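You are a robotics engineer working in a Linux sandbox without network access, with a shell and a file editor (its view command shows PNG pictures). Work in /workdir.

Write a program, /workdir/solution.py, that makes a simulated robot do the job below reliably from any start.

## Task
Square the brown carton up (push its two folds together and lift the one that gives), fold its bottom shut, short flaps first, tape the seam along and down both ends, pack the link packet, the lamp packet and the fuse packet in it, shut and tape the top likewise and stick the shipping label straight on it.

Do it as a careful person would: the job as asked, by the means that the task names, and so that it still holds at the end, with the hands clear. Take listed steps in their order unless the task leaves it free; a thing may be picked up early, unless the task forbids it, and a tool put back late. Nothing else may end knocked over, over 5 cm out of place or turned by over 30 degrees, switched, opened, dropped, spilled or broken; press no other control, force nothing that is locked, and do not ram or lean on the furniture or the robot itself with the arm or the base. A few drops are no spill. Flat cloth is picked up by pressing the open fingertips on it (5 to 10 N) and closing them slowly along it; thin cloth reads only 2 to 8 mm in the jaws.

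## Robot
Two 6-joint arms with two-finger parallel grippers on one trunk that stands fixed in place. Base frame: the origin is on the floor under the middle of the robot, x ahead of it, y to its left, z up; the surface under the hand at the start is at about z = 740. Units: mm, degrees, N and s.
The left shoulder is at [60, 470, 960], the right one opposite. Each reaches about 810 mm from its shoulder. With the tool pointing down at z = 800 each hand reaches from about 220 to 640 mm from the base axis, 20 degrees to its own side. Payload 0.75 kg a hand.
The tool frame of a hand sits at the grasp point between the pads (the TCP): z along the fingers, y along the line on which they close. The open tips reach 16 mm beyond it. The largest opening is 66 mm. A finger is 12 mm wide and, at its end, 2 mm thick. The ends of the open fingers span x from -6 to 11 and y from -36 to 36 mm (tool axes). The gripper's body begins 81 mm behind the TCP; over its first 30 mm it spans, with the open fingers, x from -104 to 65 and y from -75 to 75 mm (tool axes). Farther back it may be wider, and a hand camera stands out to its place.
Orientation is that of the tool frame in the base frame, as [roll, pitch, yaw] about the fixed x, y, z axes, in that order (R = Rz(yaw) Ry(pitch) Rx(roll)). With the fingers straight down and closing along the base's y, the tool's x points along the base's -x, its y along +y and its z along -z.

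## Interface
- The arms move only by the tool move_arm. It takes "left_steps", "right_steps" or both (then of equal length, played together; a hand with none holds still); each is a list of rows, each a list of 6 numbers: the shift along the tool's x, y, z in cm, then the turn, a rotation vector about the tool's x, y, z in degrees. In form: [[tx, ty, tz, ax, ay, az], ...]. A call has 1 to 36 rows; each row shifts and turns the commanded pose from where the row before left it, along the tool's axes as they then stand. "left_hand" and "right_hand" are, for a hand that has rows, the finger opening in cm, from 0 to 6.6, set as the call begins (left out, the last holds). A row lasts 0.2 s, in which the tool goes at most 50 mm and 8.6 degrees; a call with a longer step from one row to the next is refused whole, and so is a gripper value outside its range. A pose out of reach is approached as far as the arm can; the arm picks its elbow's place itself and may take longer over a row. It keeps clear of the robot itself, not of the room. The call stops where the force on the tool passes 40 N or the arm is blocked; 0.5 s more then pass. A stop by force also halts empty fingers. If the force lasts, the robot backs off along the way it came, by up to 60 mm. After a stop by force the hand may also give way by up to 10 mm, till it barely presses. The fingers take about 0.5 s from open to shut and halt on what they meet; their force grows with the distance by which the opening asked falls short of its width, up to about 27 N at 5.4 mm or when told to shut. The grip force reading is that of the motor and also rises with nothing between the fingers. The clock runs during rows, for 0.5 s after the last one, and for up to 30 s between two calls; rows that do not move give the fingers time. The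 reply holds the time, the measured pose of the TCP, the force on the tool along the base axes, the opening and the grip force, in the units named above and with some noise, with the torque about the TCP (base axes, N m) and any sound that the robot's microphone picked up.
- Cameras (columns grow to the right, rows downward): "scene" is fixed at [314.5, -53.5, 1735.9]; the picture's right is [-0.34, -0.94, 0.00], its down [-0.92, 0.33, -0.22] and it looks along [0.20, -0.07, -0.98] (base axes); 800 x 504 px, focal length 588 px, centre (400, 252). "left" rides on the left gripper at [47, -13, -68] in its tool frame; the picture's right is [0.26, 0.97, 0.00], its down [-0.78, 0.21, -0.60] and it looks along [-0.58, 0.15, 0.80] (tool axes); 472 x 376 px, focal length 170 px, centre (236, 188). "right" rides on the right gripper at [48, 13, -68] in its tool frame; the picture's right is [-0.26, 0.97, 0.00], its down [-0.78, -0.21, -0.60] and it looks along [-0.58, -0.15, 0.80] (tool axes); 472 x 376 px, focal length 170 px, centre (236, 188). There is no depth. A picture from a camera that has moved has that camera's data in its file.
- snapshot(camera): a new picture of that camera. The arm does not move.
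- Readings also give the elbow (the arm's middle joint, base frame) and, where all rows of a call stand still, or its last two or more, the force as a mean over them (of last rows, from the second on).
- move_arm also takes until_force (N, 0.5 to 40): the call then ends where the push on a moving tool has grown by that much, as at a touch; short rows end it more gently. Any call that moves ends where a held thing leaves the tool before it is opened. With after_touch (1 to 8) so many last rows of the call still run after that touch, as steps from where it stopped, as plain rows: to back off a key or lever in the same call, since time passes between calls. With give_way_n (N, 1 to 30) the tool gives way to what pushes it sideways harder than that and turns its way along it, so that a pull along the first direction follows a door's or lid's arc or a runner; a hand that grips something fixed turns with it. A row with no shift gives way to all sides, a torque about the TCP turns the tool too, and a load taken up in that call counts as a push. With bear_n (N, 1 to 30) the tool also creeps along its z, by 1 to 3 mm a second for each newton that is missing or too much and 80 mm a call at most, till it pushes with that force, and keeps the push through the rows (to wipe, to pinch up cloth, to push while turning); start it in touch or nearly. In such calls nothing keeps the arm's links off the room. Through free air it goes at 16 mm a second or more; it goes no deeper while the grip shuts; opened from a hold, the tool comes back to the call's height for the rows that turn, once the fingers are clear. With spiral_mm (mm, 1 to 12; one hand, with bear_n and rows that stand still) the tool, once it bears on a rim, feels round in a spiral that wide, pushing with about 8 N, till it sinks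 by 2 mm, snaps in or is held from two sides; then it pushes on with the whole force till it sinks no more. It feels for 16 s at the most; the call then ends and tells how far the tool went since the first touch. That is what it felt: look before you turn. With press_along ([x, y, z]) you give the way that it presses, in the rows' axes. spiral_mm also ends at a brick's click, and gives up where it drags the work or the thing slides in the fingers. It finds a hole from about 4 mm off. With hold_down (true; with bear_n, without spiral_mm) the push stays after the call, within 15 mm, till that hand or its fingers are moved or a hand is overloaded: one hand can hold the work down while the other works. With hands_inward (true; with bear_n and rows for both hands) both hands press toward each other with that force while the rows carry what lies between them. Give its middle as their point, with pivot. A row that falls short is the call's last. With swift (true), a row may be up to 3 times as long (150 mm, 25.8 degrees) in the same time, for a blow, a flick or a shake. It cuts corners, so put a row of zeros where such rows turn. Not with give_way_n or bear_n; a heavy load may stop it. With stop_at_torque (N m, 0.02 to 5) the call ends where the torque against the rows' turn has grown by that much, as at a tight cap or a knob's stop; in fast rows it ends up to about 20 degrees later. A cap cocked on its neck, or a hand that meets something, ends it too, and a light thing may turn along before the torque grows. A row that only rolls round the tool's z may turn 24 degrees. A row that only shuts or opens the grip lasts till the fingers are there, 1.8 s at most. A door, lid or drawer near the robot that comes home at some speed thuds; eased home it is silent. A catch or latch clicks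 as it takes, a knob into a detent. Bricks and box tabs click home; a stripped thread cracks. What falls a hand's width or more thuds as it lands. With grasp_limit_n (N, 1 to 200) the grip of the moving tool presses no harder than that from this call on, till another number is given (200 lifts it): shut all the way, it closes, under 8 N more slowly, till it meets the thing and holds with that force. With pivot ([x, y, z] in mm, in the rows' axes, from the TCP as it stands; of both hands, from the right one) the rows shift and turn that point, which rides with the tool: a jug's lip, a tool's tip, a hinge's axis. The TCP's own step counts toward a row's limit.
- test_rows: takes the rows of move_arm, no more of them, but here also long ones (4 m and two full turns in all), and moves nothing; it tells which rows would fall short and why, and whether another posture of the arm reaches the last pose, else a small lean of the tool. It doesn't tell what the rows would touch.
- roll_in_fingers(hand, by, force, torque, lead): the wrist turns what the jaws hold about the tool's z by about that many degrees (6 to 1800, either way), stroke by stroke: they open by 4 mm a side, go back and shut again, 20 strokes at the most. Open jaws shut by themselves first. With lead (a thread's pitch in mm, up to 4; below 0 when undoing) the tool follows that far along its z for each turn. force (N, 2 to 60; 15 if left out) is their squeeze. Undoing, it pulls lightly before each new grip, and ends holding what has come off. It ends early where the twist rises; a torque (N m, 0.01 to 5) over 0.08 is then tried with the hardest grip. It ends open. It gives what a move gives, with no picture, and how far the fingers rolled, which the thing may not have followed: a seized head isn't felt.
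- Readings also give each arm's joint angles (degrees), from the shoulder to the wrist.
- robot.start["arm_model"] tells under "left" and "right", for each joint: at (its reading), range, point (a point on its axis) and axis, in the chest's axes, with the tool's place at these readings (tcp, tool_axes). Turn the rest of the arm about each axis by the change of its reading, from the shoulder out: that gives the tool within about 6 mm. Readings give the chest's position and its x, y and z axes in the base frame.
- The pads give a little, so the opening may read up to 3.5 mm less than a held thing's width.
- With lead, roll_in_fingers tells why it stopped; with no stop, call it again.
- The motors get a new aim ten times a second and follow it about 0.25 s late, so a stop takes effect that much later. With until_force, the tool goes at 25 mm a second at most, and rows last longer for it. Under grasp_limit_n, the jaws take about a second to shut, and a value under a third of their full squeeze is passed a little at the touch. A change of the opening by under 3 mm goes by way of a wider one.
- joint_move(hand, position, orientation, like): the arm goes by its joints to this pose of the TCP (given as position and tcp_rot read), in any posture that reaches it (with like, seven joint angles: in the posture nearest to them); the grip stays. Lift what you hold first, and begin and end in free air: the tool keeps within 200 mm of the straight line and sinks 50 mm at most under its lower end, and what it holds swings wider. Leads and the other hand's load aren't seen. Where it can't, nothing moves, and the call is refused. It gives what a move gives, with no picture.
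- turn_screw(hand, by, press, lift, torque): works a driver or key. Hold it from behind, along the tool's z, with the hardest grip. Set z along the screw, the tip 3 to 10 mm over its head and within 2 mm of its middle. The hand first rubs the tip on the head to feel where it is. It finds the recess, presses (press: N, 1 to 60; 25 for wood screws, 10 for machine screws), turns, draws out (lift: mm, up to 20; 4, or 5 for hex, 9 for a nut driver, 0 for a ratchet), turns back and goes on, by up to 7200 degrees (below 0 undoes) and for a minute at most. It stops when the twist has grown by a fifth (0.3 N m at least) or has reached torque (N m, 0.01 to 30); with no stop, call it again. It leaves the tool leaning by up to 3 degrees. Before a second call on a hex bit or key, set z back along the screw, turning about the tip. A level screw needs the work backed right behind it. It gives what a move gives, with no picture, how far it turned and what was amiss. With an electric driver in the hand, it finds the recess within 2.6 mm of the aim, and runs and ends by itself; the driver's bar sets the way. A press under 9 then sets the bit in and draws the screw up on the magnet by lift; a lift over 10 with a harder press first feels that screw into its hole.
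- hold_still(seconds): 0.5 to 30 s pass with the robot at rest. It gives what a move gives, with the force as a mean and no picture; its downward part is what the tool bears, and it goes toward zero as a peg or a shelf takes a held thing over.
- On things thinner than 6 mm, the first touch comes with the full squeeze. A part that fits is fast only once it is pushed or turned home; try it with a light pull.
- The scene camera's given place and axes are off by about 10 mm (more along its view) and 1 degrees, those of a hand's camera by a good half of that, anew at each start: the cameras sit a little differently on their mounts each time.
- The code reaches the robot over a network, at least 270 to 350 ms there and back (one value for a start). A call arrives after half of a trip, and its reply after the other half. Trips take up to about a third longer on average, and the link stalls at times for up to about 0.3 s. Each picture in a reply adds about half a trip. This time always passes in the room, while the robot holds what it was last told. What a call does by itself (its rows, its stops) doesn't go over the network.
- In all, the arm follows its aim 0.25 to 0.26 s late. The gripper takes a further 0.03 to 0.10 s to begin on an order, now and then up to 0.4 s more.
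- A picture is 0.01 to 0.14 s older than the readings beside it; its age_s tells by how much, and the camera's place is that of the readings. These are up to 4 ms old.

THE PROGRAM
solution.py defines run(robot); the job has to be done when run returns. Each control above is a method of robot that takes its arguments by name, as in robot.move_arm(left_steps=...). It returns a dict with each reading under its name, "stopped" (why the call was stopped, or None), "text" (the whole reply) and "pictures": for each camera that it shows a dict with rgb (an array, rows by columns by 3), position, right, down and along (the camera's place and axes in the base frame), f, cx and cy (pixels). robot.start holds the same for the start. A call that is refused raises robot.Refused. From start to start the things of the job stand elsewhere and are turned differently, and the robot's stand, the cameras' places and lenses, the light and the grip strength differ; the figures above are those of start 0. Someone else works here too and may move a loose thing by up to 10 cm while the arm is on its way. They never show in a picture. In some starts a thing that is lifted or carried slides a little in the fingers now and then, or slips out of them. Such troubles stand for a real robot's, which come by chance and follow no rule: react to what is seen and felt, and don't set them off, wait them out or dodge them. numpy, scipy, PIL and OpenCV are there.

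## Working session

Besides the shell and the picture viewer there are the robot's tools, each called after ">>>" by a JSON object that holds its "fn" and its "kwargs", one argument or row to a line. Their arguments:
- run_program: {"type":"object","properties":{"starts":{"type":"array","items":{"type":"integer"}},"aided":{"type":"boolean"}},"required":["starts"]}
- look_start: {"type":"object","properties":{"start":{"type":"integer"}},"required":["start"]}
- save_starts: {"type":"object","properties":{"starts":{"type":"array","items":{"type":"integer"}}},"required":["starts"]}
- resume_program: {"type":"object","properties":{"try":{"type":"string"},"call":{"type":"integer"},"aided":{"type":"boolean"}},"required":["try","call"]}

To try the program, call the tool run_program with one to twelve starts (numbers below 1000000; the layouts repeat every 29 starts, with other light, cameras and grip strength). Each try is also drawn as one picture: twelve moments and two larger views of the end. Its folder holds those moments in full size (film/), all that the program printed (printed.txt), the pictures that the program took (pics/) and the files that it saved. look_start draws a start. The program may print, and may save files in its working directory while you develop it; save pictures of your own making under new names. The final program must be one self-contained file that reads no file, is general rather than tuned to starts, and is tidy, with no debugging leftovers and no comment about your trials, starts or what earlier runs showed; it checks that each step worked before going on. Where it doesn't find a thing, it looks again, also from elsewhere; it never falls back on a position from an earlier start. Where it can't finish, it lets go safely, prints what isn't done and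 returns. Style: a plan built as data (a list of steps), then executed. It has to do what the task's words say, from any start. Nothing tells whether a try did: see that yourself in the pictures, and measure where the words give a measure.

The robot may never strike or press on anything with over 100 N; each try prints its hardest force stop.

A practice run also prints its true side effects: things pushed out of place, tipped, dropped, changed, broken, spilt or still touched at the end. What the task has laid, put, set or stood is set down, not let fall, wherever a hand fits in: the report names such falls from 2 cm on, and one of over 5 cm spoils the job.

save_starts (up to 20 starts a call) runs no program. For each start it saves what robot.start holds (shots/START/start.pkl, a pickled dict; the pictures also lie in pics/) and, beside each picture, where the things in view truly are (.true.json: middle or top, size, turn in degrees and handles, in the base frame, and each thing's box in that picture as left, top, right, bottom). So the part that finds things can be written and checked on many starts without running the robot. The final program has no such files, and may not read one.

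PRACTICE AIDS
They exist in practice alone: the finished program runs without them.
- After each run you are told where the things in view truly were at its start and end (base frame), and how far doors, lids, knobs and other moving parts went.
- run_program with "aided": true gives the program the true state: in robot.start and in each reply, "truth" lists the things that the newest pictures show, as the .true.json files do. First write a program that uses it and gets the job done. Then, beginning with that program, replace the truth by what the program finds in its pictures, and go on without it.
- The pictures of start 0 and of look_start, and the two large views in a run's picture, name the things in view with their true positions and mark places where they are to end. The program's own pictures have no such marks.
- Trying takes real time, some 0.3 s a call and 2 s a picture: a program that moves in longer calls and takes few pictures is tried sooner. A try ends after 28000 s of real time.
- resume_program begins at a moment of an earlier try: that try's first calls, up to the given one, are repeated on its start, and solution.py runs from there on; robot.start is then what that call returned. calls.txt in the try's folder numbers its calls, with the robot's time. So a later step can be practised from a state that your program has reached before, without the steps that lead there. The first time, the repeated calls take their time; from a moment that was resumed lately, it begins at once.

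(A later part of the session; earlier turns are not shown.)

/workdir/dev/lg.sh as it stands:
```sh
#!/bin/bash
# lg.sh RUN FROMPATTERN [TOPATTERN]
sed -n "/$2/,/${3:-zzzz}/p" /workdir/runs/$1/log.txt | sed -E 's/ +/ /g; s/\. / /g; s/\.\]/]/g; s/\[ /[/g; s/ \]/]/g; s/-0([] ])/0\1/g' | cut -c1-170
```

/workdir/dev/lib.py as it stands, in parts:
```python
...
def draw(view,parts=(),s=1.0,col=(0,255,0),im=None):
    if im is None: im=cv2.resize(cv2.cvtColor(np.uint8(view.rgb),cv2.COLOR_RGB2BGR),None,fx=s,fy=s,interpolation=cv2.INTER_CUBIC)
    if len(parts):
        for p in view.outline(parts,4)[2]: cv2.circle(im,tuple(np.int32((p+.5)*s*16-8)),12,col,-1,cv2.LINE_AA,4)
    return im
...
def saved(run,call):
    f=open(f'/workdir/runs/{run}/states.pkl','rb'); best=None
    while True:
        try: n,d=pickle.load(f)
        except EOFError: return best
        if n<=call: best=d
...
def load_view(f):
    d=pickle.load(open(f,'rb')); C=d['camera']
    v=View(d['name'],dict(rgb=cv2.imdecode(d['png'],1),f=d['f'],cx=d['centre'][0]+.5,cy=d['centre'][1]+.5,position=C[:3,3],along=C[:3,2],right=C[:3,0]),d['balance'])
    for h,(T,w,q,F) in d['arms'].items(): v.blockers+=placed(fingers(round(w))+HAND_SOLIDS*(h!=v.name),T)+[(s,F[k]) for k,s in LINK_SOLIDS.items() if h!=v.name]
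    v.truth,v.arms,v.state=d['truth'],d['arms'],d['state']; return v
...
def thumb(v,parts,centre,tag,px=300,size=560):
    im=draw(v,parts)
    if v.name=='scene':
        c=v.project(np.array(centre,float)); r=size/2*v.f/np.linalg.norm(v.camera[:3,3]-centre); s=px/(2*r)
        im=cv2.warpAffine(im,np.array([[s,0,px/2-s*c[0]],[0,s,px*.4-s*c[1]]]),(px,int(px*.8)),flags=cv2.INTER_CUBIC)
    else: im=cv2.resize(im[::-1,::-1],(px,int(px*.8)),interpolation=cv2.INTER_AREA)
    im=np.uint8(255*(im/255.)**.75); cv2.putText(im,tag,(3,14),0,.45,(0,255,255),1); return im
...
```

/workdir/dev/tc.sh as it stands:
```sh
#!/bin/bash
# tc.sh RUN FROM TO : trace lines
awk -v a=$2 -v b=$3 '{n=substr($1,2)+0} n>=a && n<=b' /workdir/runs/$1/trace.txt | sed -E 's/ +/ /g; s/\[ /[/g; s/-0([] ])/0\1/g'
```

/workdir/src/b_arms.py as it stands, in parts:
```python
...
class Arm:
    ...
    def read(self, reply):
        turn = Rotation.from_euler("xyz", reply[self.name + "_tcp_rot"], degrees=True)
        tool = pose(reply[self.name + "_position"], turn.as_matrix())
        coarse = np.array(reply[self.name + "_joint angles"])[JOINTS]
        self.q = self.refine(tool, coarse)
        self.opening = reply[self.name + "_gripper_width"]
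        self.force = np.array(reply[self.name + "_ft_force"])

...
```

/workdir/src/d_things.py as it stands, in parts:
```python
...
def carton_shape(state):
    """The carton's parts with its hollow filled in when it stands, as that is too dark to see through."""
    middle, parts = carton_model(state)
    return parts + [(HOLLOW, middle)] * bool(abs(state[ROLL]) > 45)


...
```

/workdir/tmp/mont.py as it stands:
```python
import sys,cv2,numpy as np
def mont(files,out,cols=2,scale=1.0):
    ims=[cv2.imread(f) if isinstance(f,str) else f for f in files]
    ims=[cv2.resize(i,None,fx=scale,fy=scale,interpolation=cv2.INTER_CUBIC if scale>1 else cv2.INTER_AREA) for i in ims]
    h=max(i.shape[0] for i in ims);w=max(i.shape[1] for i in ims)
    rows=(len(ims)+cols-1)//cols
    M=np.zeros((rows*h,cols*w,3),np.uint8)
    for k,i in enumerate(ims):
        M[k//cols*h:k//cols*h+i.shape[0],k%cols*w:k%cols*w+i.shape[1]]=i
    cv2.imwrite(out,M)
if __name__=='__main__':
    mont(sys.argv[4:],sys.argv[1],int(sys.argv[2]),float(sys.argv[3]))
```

```bash
cd /workdir && dev/tc.sh 064_start121 194 245; python tmp/t_v.py runs/064_start121 210 211 212 216 217 218 225 226 227; cat tmp/t_v.py
```

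```text
[194] follow:333 l [356 200 818] e[1 0 -2] F[0 -1 -4] w66 r [422 -416 888] e[-1 -1 -5] F[1 1 3] w66 
[197] follow:333 l [303 25 876] e[1 1 -4] F[-2 3 2] w66 r [304 -256 878] e[-1 -1 -2] F[1 0 3] w66 
[201] carry:203 l [304 3 807] e[2 0 -3] F[-1 3 3] w66 r [302 -235 810] e[-2 0 0] F[-2 -1 4] w66 
[202] settle:458 l [302 2 807] e[-1 -1 -3] F[2 -3 -7] w66 
[203] settle:458 l [302 4 810] e[-1 1 0] F[2 -4 -7] w66 
[204] carry:205 l [305 -9 814] e[2 2 4] F[-4 10 7] w66 r [305 -223 808] e[1 -3 -1] F[-2 -7 2] w66 
[205] carry:207 l [305 -9 813] e[3 2 3] F[-1 11 2] w66 r [307 -223 809] e[3 -3 -1] F[0 -11 2] w66 
[207] carry:208 l [365 -73 865] e[1 1 9] F[-5 12 4] w66 r [367 -285 857] e[3 -3 1] F[-2 -8 4] w66 
[208] carry:210 l [365 -72 862] e[0 1 6] F[-4 6 3] w66 r [368 -285 856] e[3 -3 0] F[0 -1 1] w66 
[209] carry:211 l [362 -34 929] e[-3 0 3] F[7 -5 -3] w66 r [364 -322 924] e[-1 0 -2] F[1 0 -4] w66 
[213] follow:333 l [508 -37 1018] e[0 -1 -4] F[0 0 -3] w66 r [367 -316 930] e[0 0 0] F[6 -1 -1] w66 
[215] follow:333 l [360 -40 918] e[2 -2 2] F[0 1 -2] w66 r [379 -320 915] e[0 0 -1] F[5 -1 -1] w66 
[219] carry:203 l [361 -58 847] e[0 -1 2] F[-5 6 2] w66 r [379 -300 847] e[1 0 1] F[1 0 3] w66 
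[220] carry:205 l [366 -70 844] e[3 2 -1] F[-6 9 1] w66 r [378 -289 845] e[1 -3 -1] F[-2 -3 2] w66 
[221] carry:207 l [347 -87 851] e[-16 -15 6] F[0 3 0] w66 r [372 -272 847] e[-5 13 1] F[0 -2 1] w66 
[222] carry:208 l [349 -87 852] e[-19 -15 7] F[3 -1 2] w66 r [362 -270 848] e[-6 14 2] F[1 -1 3] w66 
[223] carry:210 l [367 -72 847] e[-1 -1 1] F[0 1 2] w66 r [367 -283 845] e[-1 1 -1] F[0 1 1] w66 
[224] carry:211 l [368 -31 912] e[0 0 -4] F[0 -2 -4] w66 r [369 -325 914] e[1 0 -1] F[0 0 -5] w66 
[228] follow:333 l [260 -67 913] e[0 -1 -2] F[2 -10 -3] w66 r [428 -294 915] e[0 0 0] F[-5 -2 0] w66 
[232] carry:203 l [272 -82 848] e[0 0 2] F[-3 7 4] w66 r [416 -277 848] e[0 1 2] F[1 0 2] w66 
[233] settle:458 l [271 -81 844] e[0 1 -1] F[-1 -2 3] w66 r [415 -278 844] e[-1 0 -2] F[0 0 2] w66 
[234] carry:205 l [280 -94 846] e[0 1 0] F[-2 8 2] w66 r [408 -268 841] e[1 -1 -4] F[8 1 -4] w66 
[235] carry:207 l [292 -97 853] e[11 -2 8] F[-1 1 1] w66 r [396 -249 843] e[-11 17 -3] F[6 0 -4] w66 
[236] carry:208 l [348 -87 851] e[-20 -16 6] F[0 -1 2] w66 r [362 -272 846] e[-6 13 1] F[0 0 2] w66 
[237] carry:210 l [370 -71 843] e[2 0 -3] F[0 0 1] w66 r [367 -285 842] e[-1 0 -4] F[0 0 2] w66 
[238] carry:211 l [370 -32 911] e[2 0 -5] F[1 -1 -5] w66 r [368 -324 911] e[0 1 -5] F[1 2 -4] w66 
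[242] follow:333 l [382 289 1030] e[0 0 0] F[1 0 -1] w66 r [541 -591 1190] e[-1 1 -1] F[-1 0 -1] w66 
[244] follow:333 l [316 190 994] e[1 0 0] F[-3 5 -3] w66 r [326 -480 984] e[1 0 0] F[5 0 1] w66 
import sys; sys.path.insert(0,'/workdir/dev')
from lib import *
run=sys.argv[1]; ims=[]
for n in sys.argv[2:]:
    f=glob.glob(f'/workdir/runs/{run}/v{int(n):03d}_*.pkl')[0]; v=load_view(f)
    im=draw(v); 
    if v.name!='scene': im=im[::-1,::-1].copy()
    im=cv2.resize(im,(int(im.shape[1]*400/im.shape[0]),400)); cv2.putText(im,f'{n} {v.name}',(3,14),0,.5,(0,255,255),1); ims.append(im)
    print(n,[(k.split()[0],t['centre'],t['yaw'],t.get('tilt')) for k,t in v.truth.items() if 'packet' in k])
cv2.imwrite('/workdir/tmp/m.png',np.hstack(ims))Traceback (most recent call last):
  File "/workdir/tmp/t_v.py", line 5, in <module>
    f=glob.glob(f'/workdir/runs/{run}/v{int(n):03d}_*.pkl')[0]; v=load_view(f)
      ~~~~~~~~~~~~~~~~~~~~~~~~~~~~~~~~~~~~~~~~~~~~~~~~~~~~~^^^
IndexError: list index out of range
```

View /workdir/tmp/m.png

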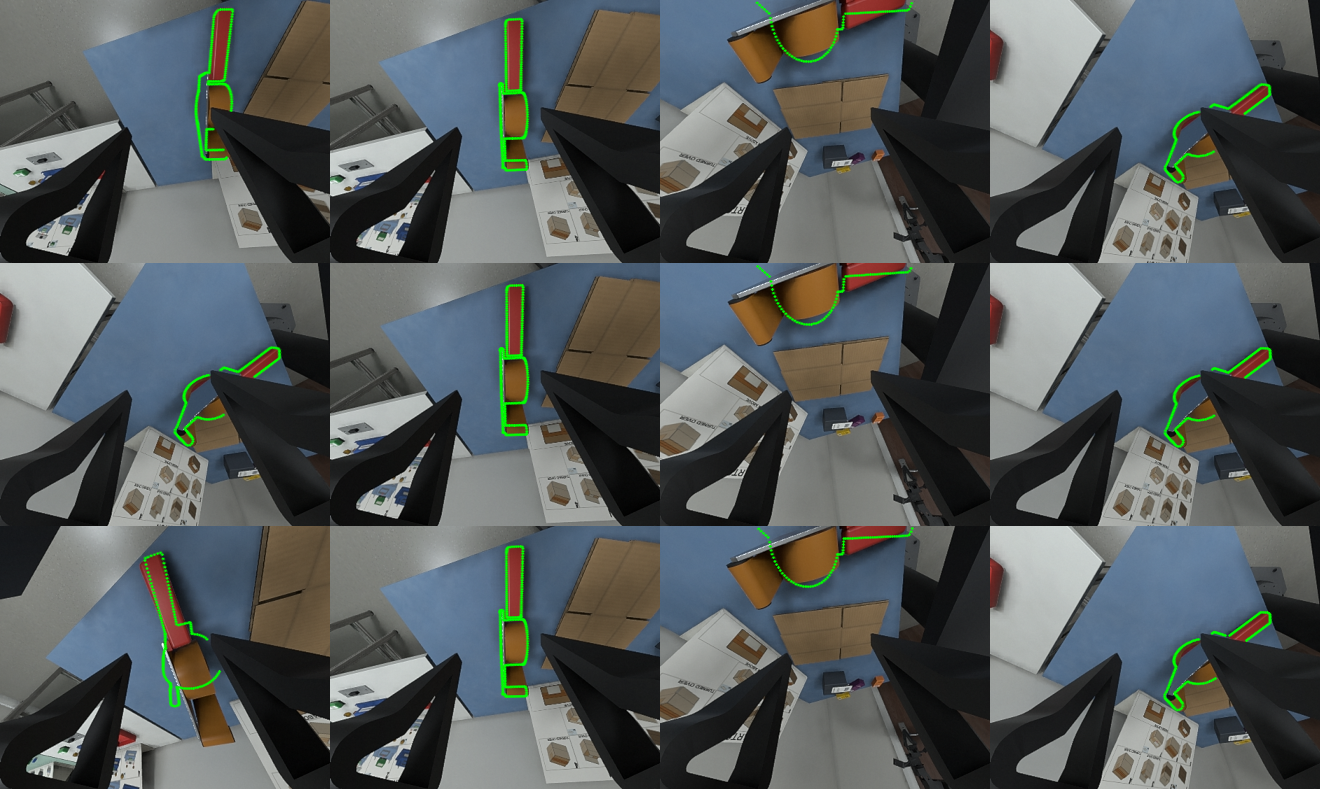

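```bash
cd /workdir && cat > tmp/t_w.py <<'EOF'
import sys; sys.path.insert(0,'/workdir/dev')
from lib import *
run=sys.argv[1]; ims=[]
for n in map(int,sys.argv[2:]):
    c=saved(run,n+1)['carton']
    for k in (n-2,n-1,n):
        for f in glob.glob(f'/workdir/runs/{run}/v{k:03d}_*.pkl'):
            v=load_view(f); ims.append(thumb(v,carton_shape(c),np.r_[c[:2],830],f'{k} {v.name}',420,520))
mont(ims,'/workdir/tmp/m.png',3)
EOF
python tmp/t_w.py 064_start121 218 227
```

```text
(no output)
```

View /workdir/tmp/m.png

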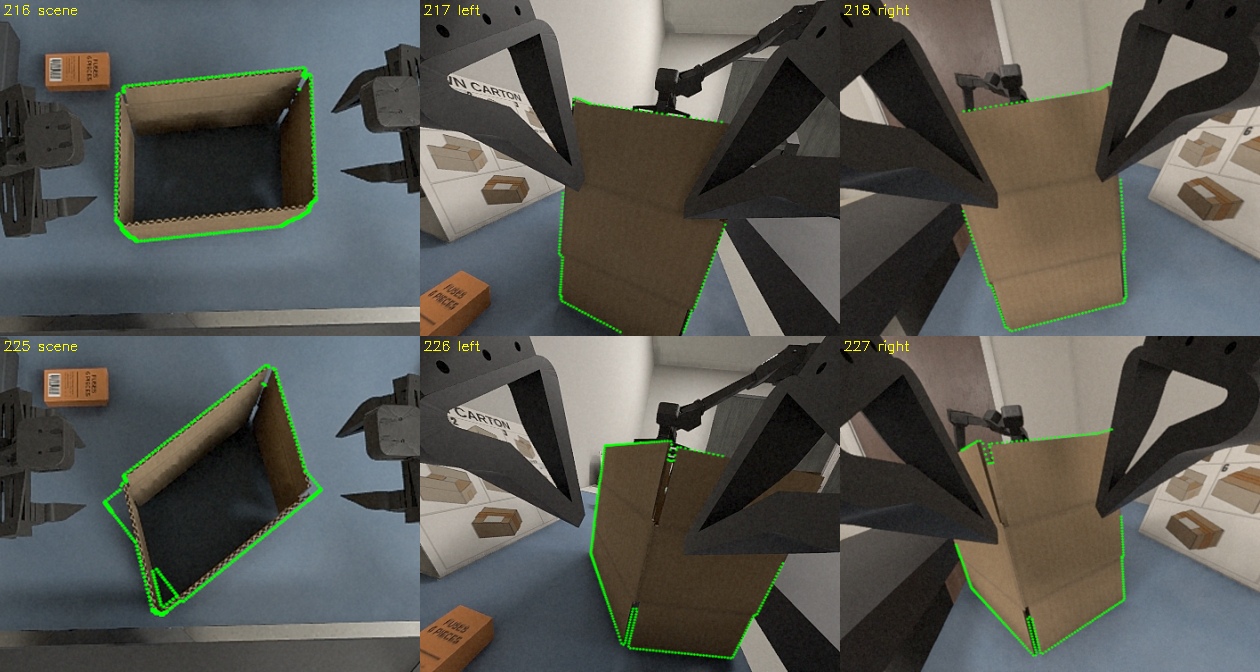

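```bash
cd /workdir && python - <<'EOF'
import glob,re,numpy as np
first=[];n=0
for f in sorted(glob.glob('/workdir/runs/05[4-9]*/log.txt')+glob.glob('/workdir/runs/06*/log.txt')):
    s=open(f).read()
    if 'STEP 3' not in s: continue
    s=s.split('STEP 3')[1].split('STEP 4')[0]
    L=[[int(float(v)) for v in m.split()] for m in re.findall(r'loc carry:\d+ \[(.*?)\]',s)]
    if len(L)>1: first.append(L[1])
    if len(L)>3: print(f[14:-8],[l[:3]+l[4:] for l in L[1:8]])
first=np.array(first); print(len(first)); print(np.unique(first[:,2],return_counts=True)); print(np.unique(first[:,4],return_counts=True))
EOF
dev/lg.sh 064_start122 "DO take_gun" "Trying" | head -16;  dev/lg.sh 064_start123 "STEP 8" "Trying" | head -36
```

```text
058_start15 [[378, -179, -89, 89], [345, -181, -90, 89], [356, -180, -89, 89], [356, -180, -90, 89], [356, -180, -90, 89], [357, -179, -90, 89], [357, -180, -90, 89]]
062_start23 [[371, -179, -91, 91], [360, -157, -101, 87], [369, -178, -88, 88]]
064_start121 [[368, -179, -86, 85], [370, -179, -86, 84], [344, -180, -54, 66], [344, -180, -54, 66], [355, -182, -26, 65], [355, -181, -26, 65], [358, -179, -22, 65]]
52
(array([-92, -91, -90, -89, -88, -87, -86]), array([ 5, 13, 23,  7,  2,  1,  1]))
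(array([85, 86, 87, 88, 89, 90, 91, 92]), array([ 1,  1,  3,  4, 16, 16, 10,  1]))
DO take_gun call 179 t 349
[184] find gun[463 -507 10] [0.34]
[190] gun _gun:191 roller [-16.1 -34 243.5] swing -4.8 w21.8
[192] gun _gun:191 roller [-8.4 -34 245] swing -2.8 w21.8
DO lay_tape call 193 t 375
[195] gun _gun:191 roller [-1.3 -34 245] swing -1.0 w21.8
[197] gun _gun:191 roller [0.7 -34 245.7] swing -0.4 w21.8
 [202] heard: rip, rip
[206] loc hold_aside:201 [365 -179 -91 -90 89] 0.87
[213] gun _gun:191 roller [10.6 -34 245.6] swing 2.0 w23.0
 [214] heard: rip, rip, rip, rip, rip, rip
 [216] heard: rip
 [217] heard: rip, rip
 [218] heard: snap
DO put_gun_back call 221 t 443
[227] find gun[470 -506 11] [0.37]
STEP 8 shut and tape its top call 447 t 796
DO stand taping 90 call 447 t 796
[450] loc stand:221 [359 -10 -92 90 88] 0.78
[454] loc carry:200 [359 -10 -92 90 89] 0.58
[464] loc carry:212 [385 -178 -91 90 89] 0.69
DO fold_shorts call 464 t 823
DO fold_far call 468 t 834
[471] loc catch_shorts:97 [386 -178 -92 90 89] 0.77
DO fold_near call 488 t 870
[493] loc fold_near:154 [389 -179 -96 90 89] 0.86
[507] loc fold_near:166 [390 -180 -96 90 89] 0.92
DO take_gun call 507 t 901
[510] find gun[495 -522 7] [0.2]
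[517] gun _gun:191 roller [-81.5 -34 228.3] swing -21.7 w21.6
[519] gun _gun:191 roller [19 -34 243.6] swing 4.2 w21.6
DO lay_tape call 520 t 924
[522] gun _gun:191 roller [35.1 -34 241.4] swing 8.2 w21.6
[524] gun _gun:191 roller [59.7 -34 236.8] swing 14.6 w21.6
[534] loc hold_aside:201 [385 -179 -97 90 89] 0.93
[541] gun _gun:191 roller [57.4 -34 237.4] swing 14.0 w22.5
DO put_gun_back call 550 t 997
[556] find gun[501 -522 7] [0.21]
DO check_tape call 556 t 1010
[562] loc check_tape:260 [388 -180 -97 90 88] 0.69
 at ['check_tape:262'] 562
Trying to shut and tape its top: the flaps have come open.
```

```bash
cd /workdir && python dev/walls.py runs/064_start{102,116,117,118,119,120,122,123,144} runs/062_start23; dev/tc.sh 064_start122 196 203; echo; dev/tc.sh 064_start123 523 531; grep -E "gun _gun|heard" runs/064_start123/log.txt | cut -c1-80 | sed -E 's/_gun:191 roller \[[^]]*\]//' | tr '\n' ' '
```

```text
[196] lay_tape:241 r [367 -51 1081] e[-1 2 -3] F[2 2 0] w22 
[198] roll:178 l [375 -154 911] e[-1 0 -1] F[1 0 22] w0 r [368 -53 841] e[-1 -2 -12] F[13 15 5] w22 
[199] settle:458 r [370 -52 852] e[0 -2 -1] F[13 14 5] w22 
[200] roll:178 l [375 -154 911] e[-1 0 -2] F[-2 2 23] w0 r [370 -104 851] e[1 -8 2] F[10 20 4] w25 
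[201] roll:178 l [375 -154 910] e[-1 0 -2] F[0 2 23] w0 r [369 -110 851] e[1 -5 1] F[10 19 4] w27 
[202] roll:178 l [375 -154 910] e[-1 0 -2] F[-3 0 22] w0 r [372 -134 919] e[5 -1 5] F[7 7 9] w23 rip, rip
[203] hold_aside:198 l [374 -154 911] e[-2 0 -1] F[0 1 5] w0 

[523] lay_tape:241 r [399 -55 1011] e[-1 -1 -4] F[-7 -8 -7] w22 
[525] roll:178 l [403 -153 841] e[-1 0 -1] F[2 -1 22] w0 r [399 -56 773] e[-4 -4 -11] F[9 12 -2] w22 
[526] settle:458 r [402 -54 782] e[0 -2 -2] F[8 12 0] w22 
[527] settle:458 r [403 -53 786] e[0 -1 1] F[0 0 -9] w22 
[528] roll:178 l [402 -153 841] e[-2 0 -1] F[-1 -8 21] w0 r [399 -96 785] e[1 2 3] F[8 19 -1] w23 
[529] roll:178 l [402 -153 841] e[-2 0 -2] F[-1 -6 21] w0 r [386 -103 849] e[-9 17 2] F[7 13 3] w23 
[530] roll:178 l [402 -153 841] e[-2 1 -2] F[1 -9 21] w0 r [394 -123 856] e[-1 -2 4] F[5 5 7] w22 
[531] hold_aside:198 l [403 -153 842] e[-1 0 0] F[-4 10 5] w0 
[221] gun  swing -20.2 w21.6 [223] gun  swing 2.8 w21.6 [226] gun  swing 3.4 w21.6 [228] gun  swing 3.5 w21.6   [232] heard: rip, rip, rip [243] gun  swing 2.5 w22.5   [244] heard: rip, rip, rip, rip, rip, rip   [247] heard: rip   [248] heard: rip   [249] heard: snap [517] gun  swing -21.7 w21.6 [519] gun  swing 4.2 w21.6 [522] gun  swing 8.2 w21.6 [524] gun  swing 14.6 w21.6 [541] gun  swing 14.0 w22.5 [620] gun  swing -21.8 w21.6 [622] gun  swing 4.4 w21.9 [625] gun  swing 4.9 w21.6 [627] gun  swing 5.1 w21.6   [631] heard: rip   [632] heard: snap, rip, rip [643] gun  swing 2.1 w22.2   [644] heard: rip, rip, rip, rip, rip, rip   [647] heard: rip   [648] heard: rip, snap, rip   [649] heard: snap 
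```

View /workdir/tmp/m.png

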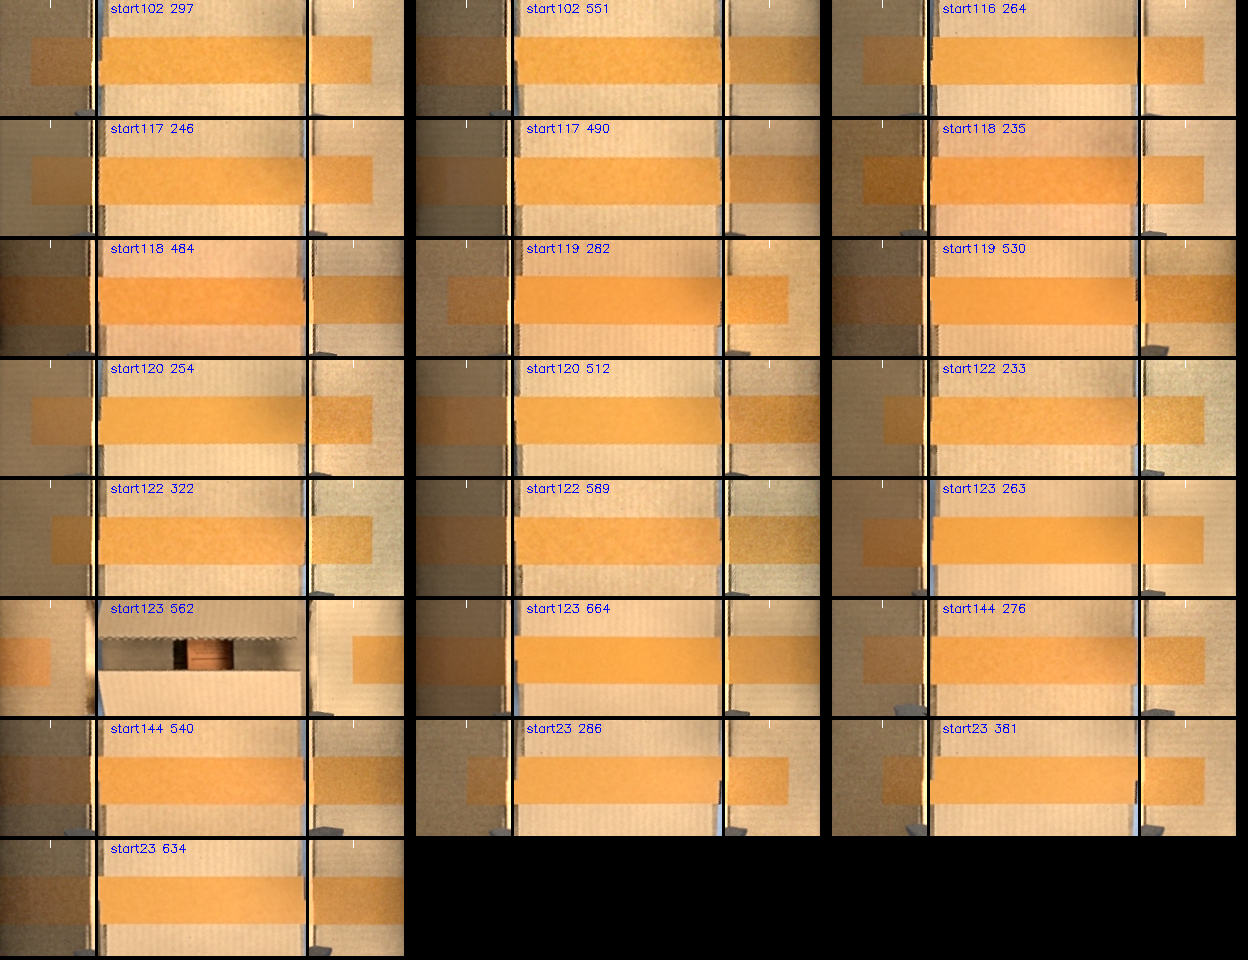

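```bash
cd /workdir; echo; grep -h -E "roll \(-114, -55" runs/062_start*/log.txt runs/059_start*/log.txt | sed -E 's/ +/ /g; s/\. / /g; s/\.\]/]/g; s/\[ /[/g; s/roll \([^)]*\) //; s/ c\[.*//' | sort -t w -k2 | awk 'NR%3==0 || /w2[5-9]/'
```

```text
[226] off [0 0 0] miss [-4 1 -8] roller [-116 1 -64] lean 12 side -1 nom [-86 1 -66] w23.0 F[11 21 -0]
[200] off [0 0 0] miss [-3 2 1] roller [-114 5 -56] lean 12 side 1 nom [-85 2 -57] w23.3 F[9 20 0]
[477] off [0 0 0] miss [-4 -3 -3] roller [-115 -6 -58] lean 12 side -1 nom [-86 -3 -61] w23.4 F[9 20 -3]
[720] off [0 0 0] miss [-3 -3 -4] roller [-114 -5 -56] lean 12 side -1 nom [-86 -3 -62] w23.5 F[4 15 -6]
[553] off [0 0 0] miss [-3 -3 -1] roller [-113 -6 -56] lean 12 side -1 nom [-85 -3 -59] w23.7 F[10 21 -1]
[299] off [0 0 0] miss [-2 0 -3] roller [-115 -1 -59] lean 13 side -1 nom [-84 0 -61] w23.8 F[13 23 3]
[640] off [0 0 0] miss [-1 -1 -4] roller [-115 -0 -58] lean 13 side -0 nom [-83 -1 -61] w24.1 F[7 17 -4]
[242] off [0 0 0] miss [-1 -5 -2] roller [-113 -3 -59] lean 12 side -1 nom [-83 -5 -60] w24.2 F[10 22 2]
[468] off [0 0 0] miss [1 -1 -4] roller [-115 -0 -59] lean 13 side 0 nom [-81 -1 -62] w24.4 F[9 19 -2]
[250] off [0 0 0] miss [-0 -6 -5] roller [-114 -4 -61] lean 13 side -0 nom [-82 -6 -63] w24.8 F[-2 9 -10]
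[247] off [0 0 0] miss [2 1 -3] roller [-115 3 -60] lean 13 side 0 nom [-80 1 -61] w24.8 F[8 16 -1]
[273] off [0 0 0] miss [5 0 -4] roller [-116 2 -59] lean 14 side 0 nom [-77 0 -62] w25.2 F[8 18 0]
[344] off [0 0 0] miss [4 0 -7] roller [-115 4 -64] lean 13 side -1 nom [-78 0 -64] w25.5 F[10 21 3]
[596] off [0 0 0] miss [4 3 1] roller [-116 1 -55] lean 14 side -0 nom [-78 3 -57] w25.7 F[8 16 -3]
[250] off [0 0 0] miss [6 1 -4] roller [-115 5 -62] lean 14 side 0 nom [-76 1 -62] w26.0 F[4 14 -3]
```

```bash
cd /workdir && cat > tmp/t_g.py <<'EOF'
import sys; sys.path.insert(0,'/workdir/dev')
from lib import *
run=sys.argv[1]; ims=[]
for n in map(int,sys.argv[2:]):
    f=glob.glob(f'/workdir/runs/{run}/v{n:03d}_*.pkl')[0]; v=load_view(f); a=saved(run,n+1)['arms']['right']
    im=draw(v,[(s,v.arms['right'][0]@T) for s,T in a.held]); im=np.uint8(255*(im/255.)**.7); im=cv2.resize(im,(472,376)); cv2.putText(im,str(n),(3,14),0,.5,(0,255,255),1); ims.append(im); print(n,a.held[0][1][:3,3])
mont(ims,'/workdir/tmp/m.png',3)
EOF
python tmp/t_g.py 064_start123 519 522 524 541 533 627
```

```text
519 [37.5 17.  98.9]
522 [43.4 15.3 96.1]
524 [51.7 16.  91.3]
541 [50.7 25.7 89.3]
533 [51.7 16.  91.3]
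627 [39.5 15.8 98.6]
```

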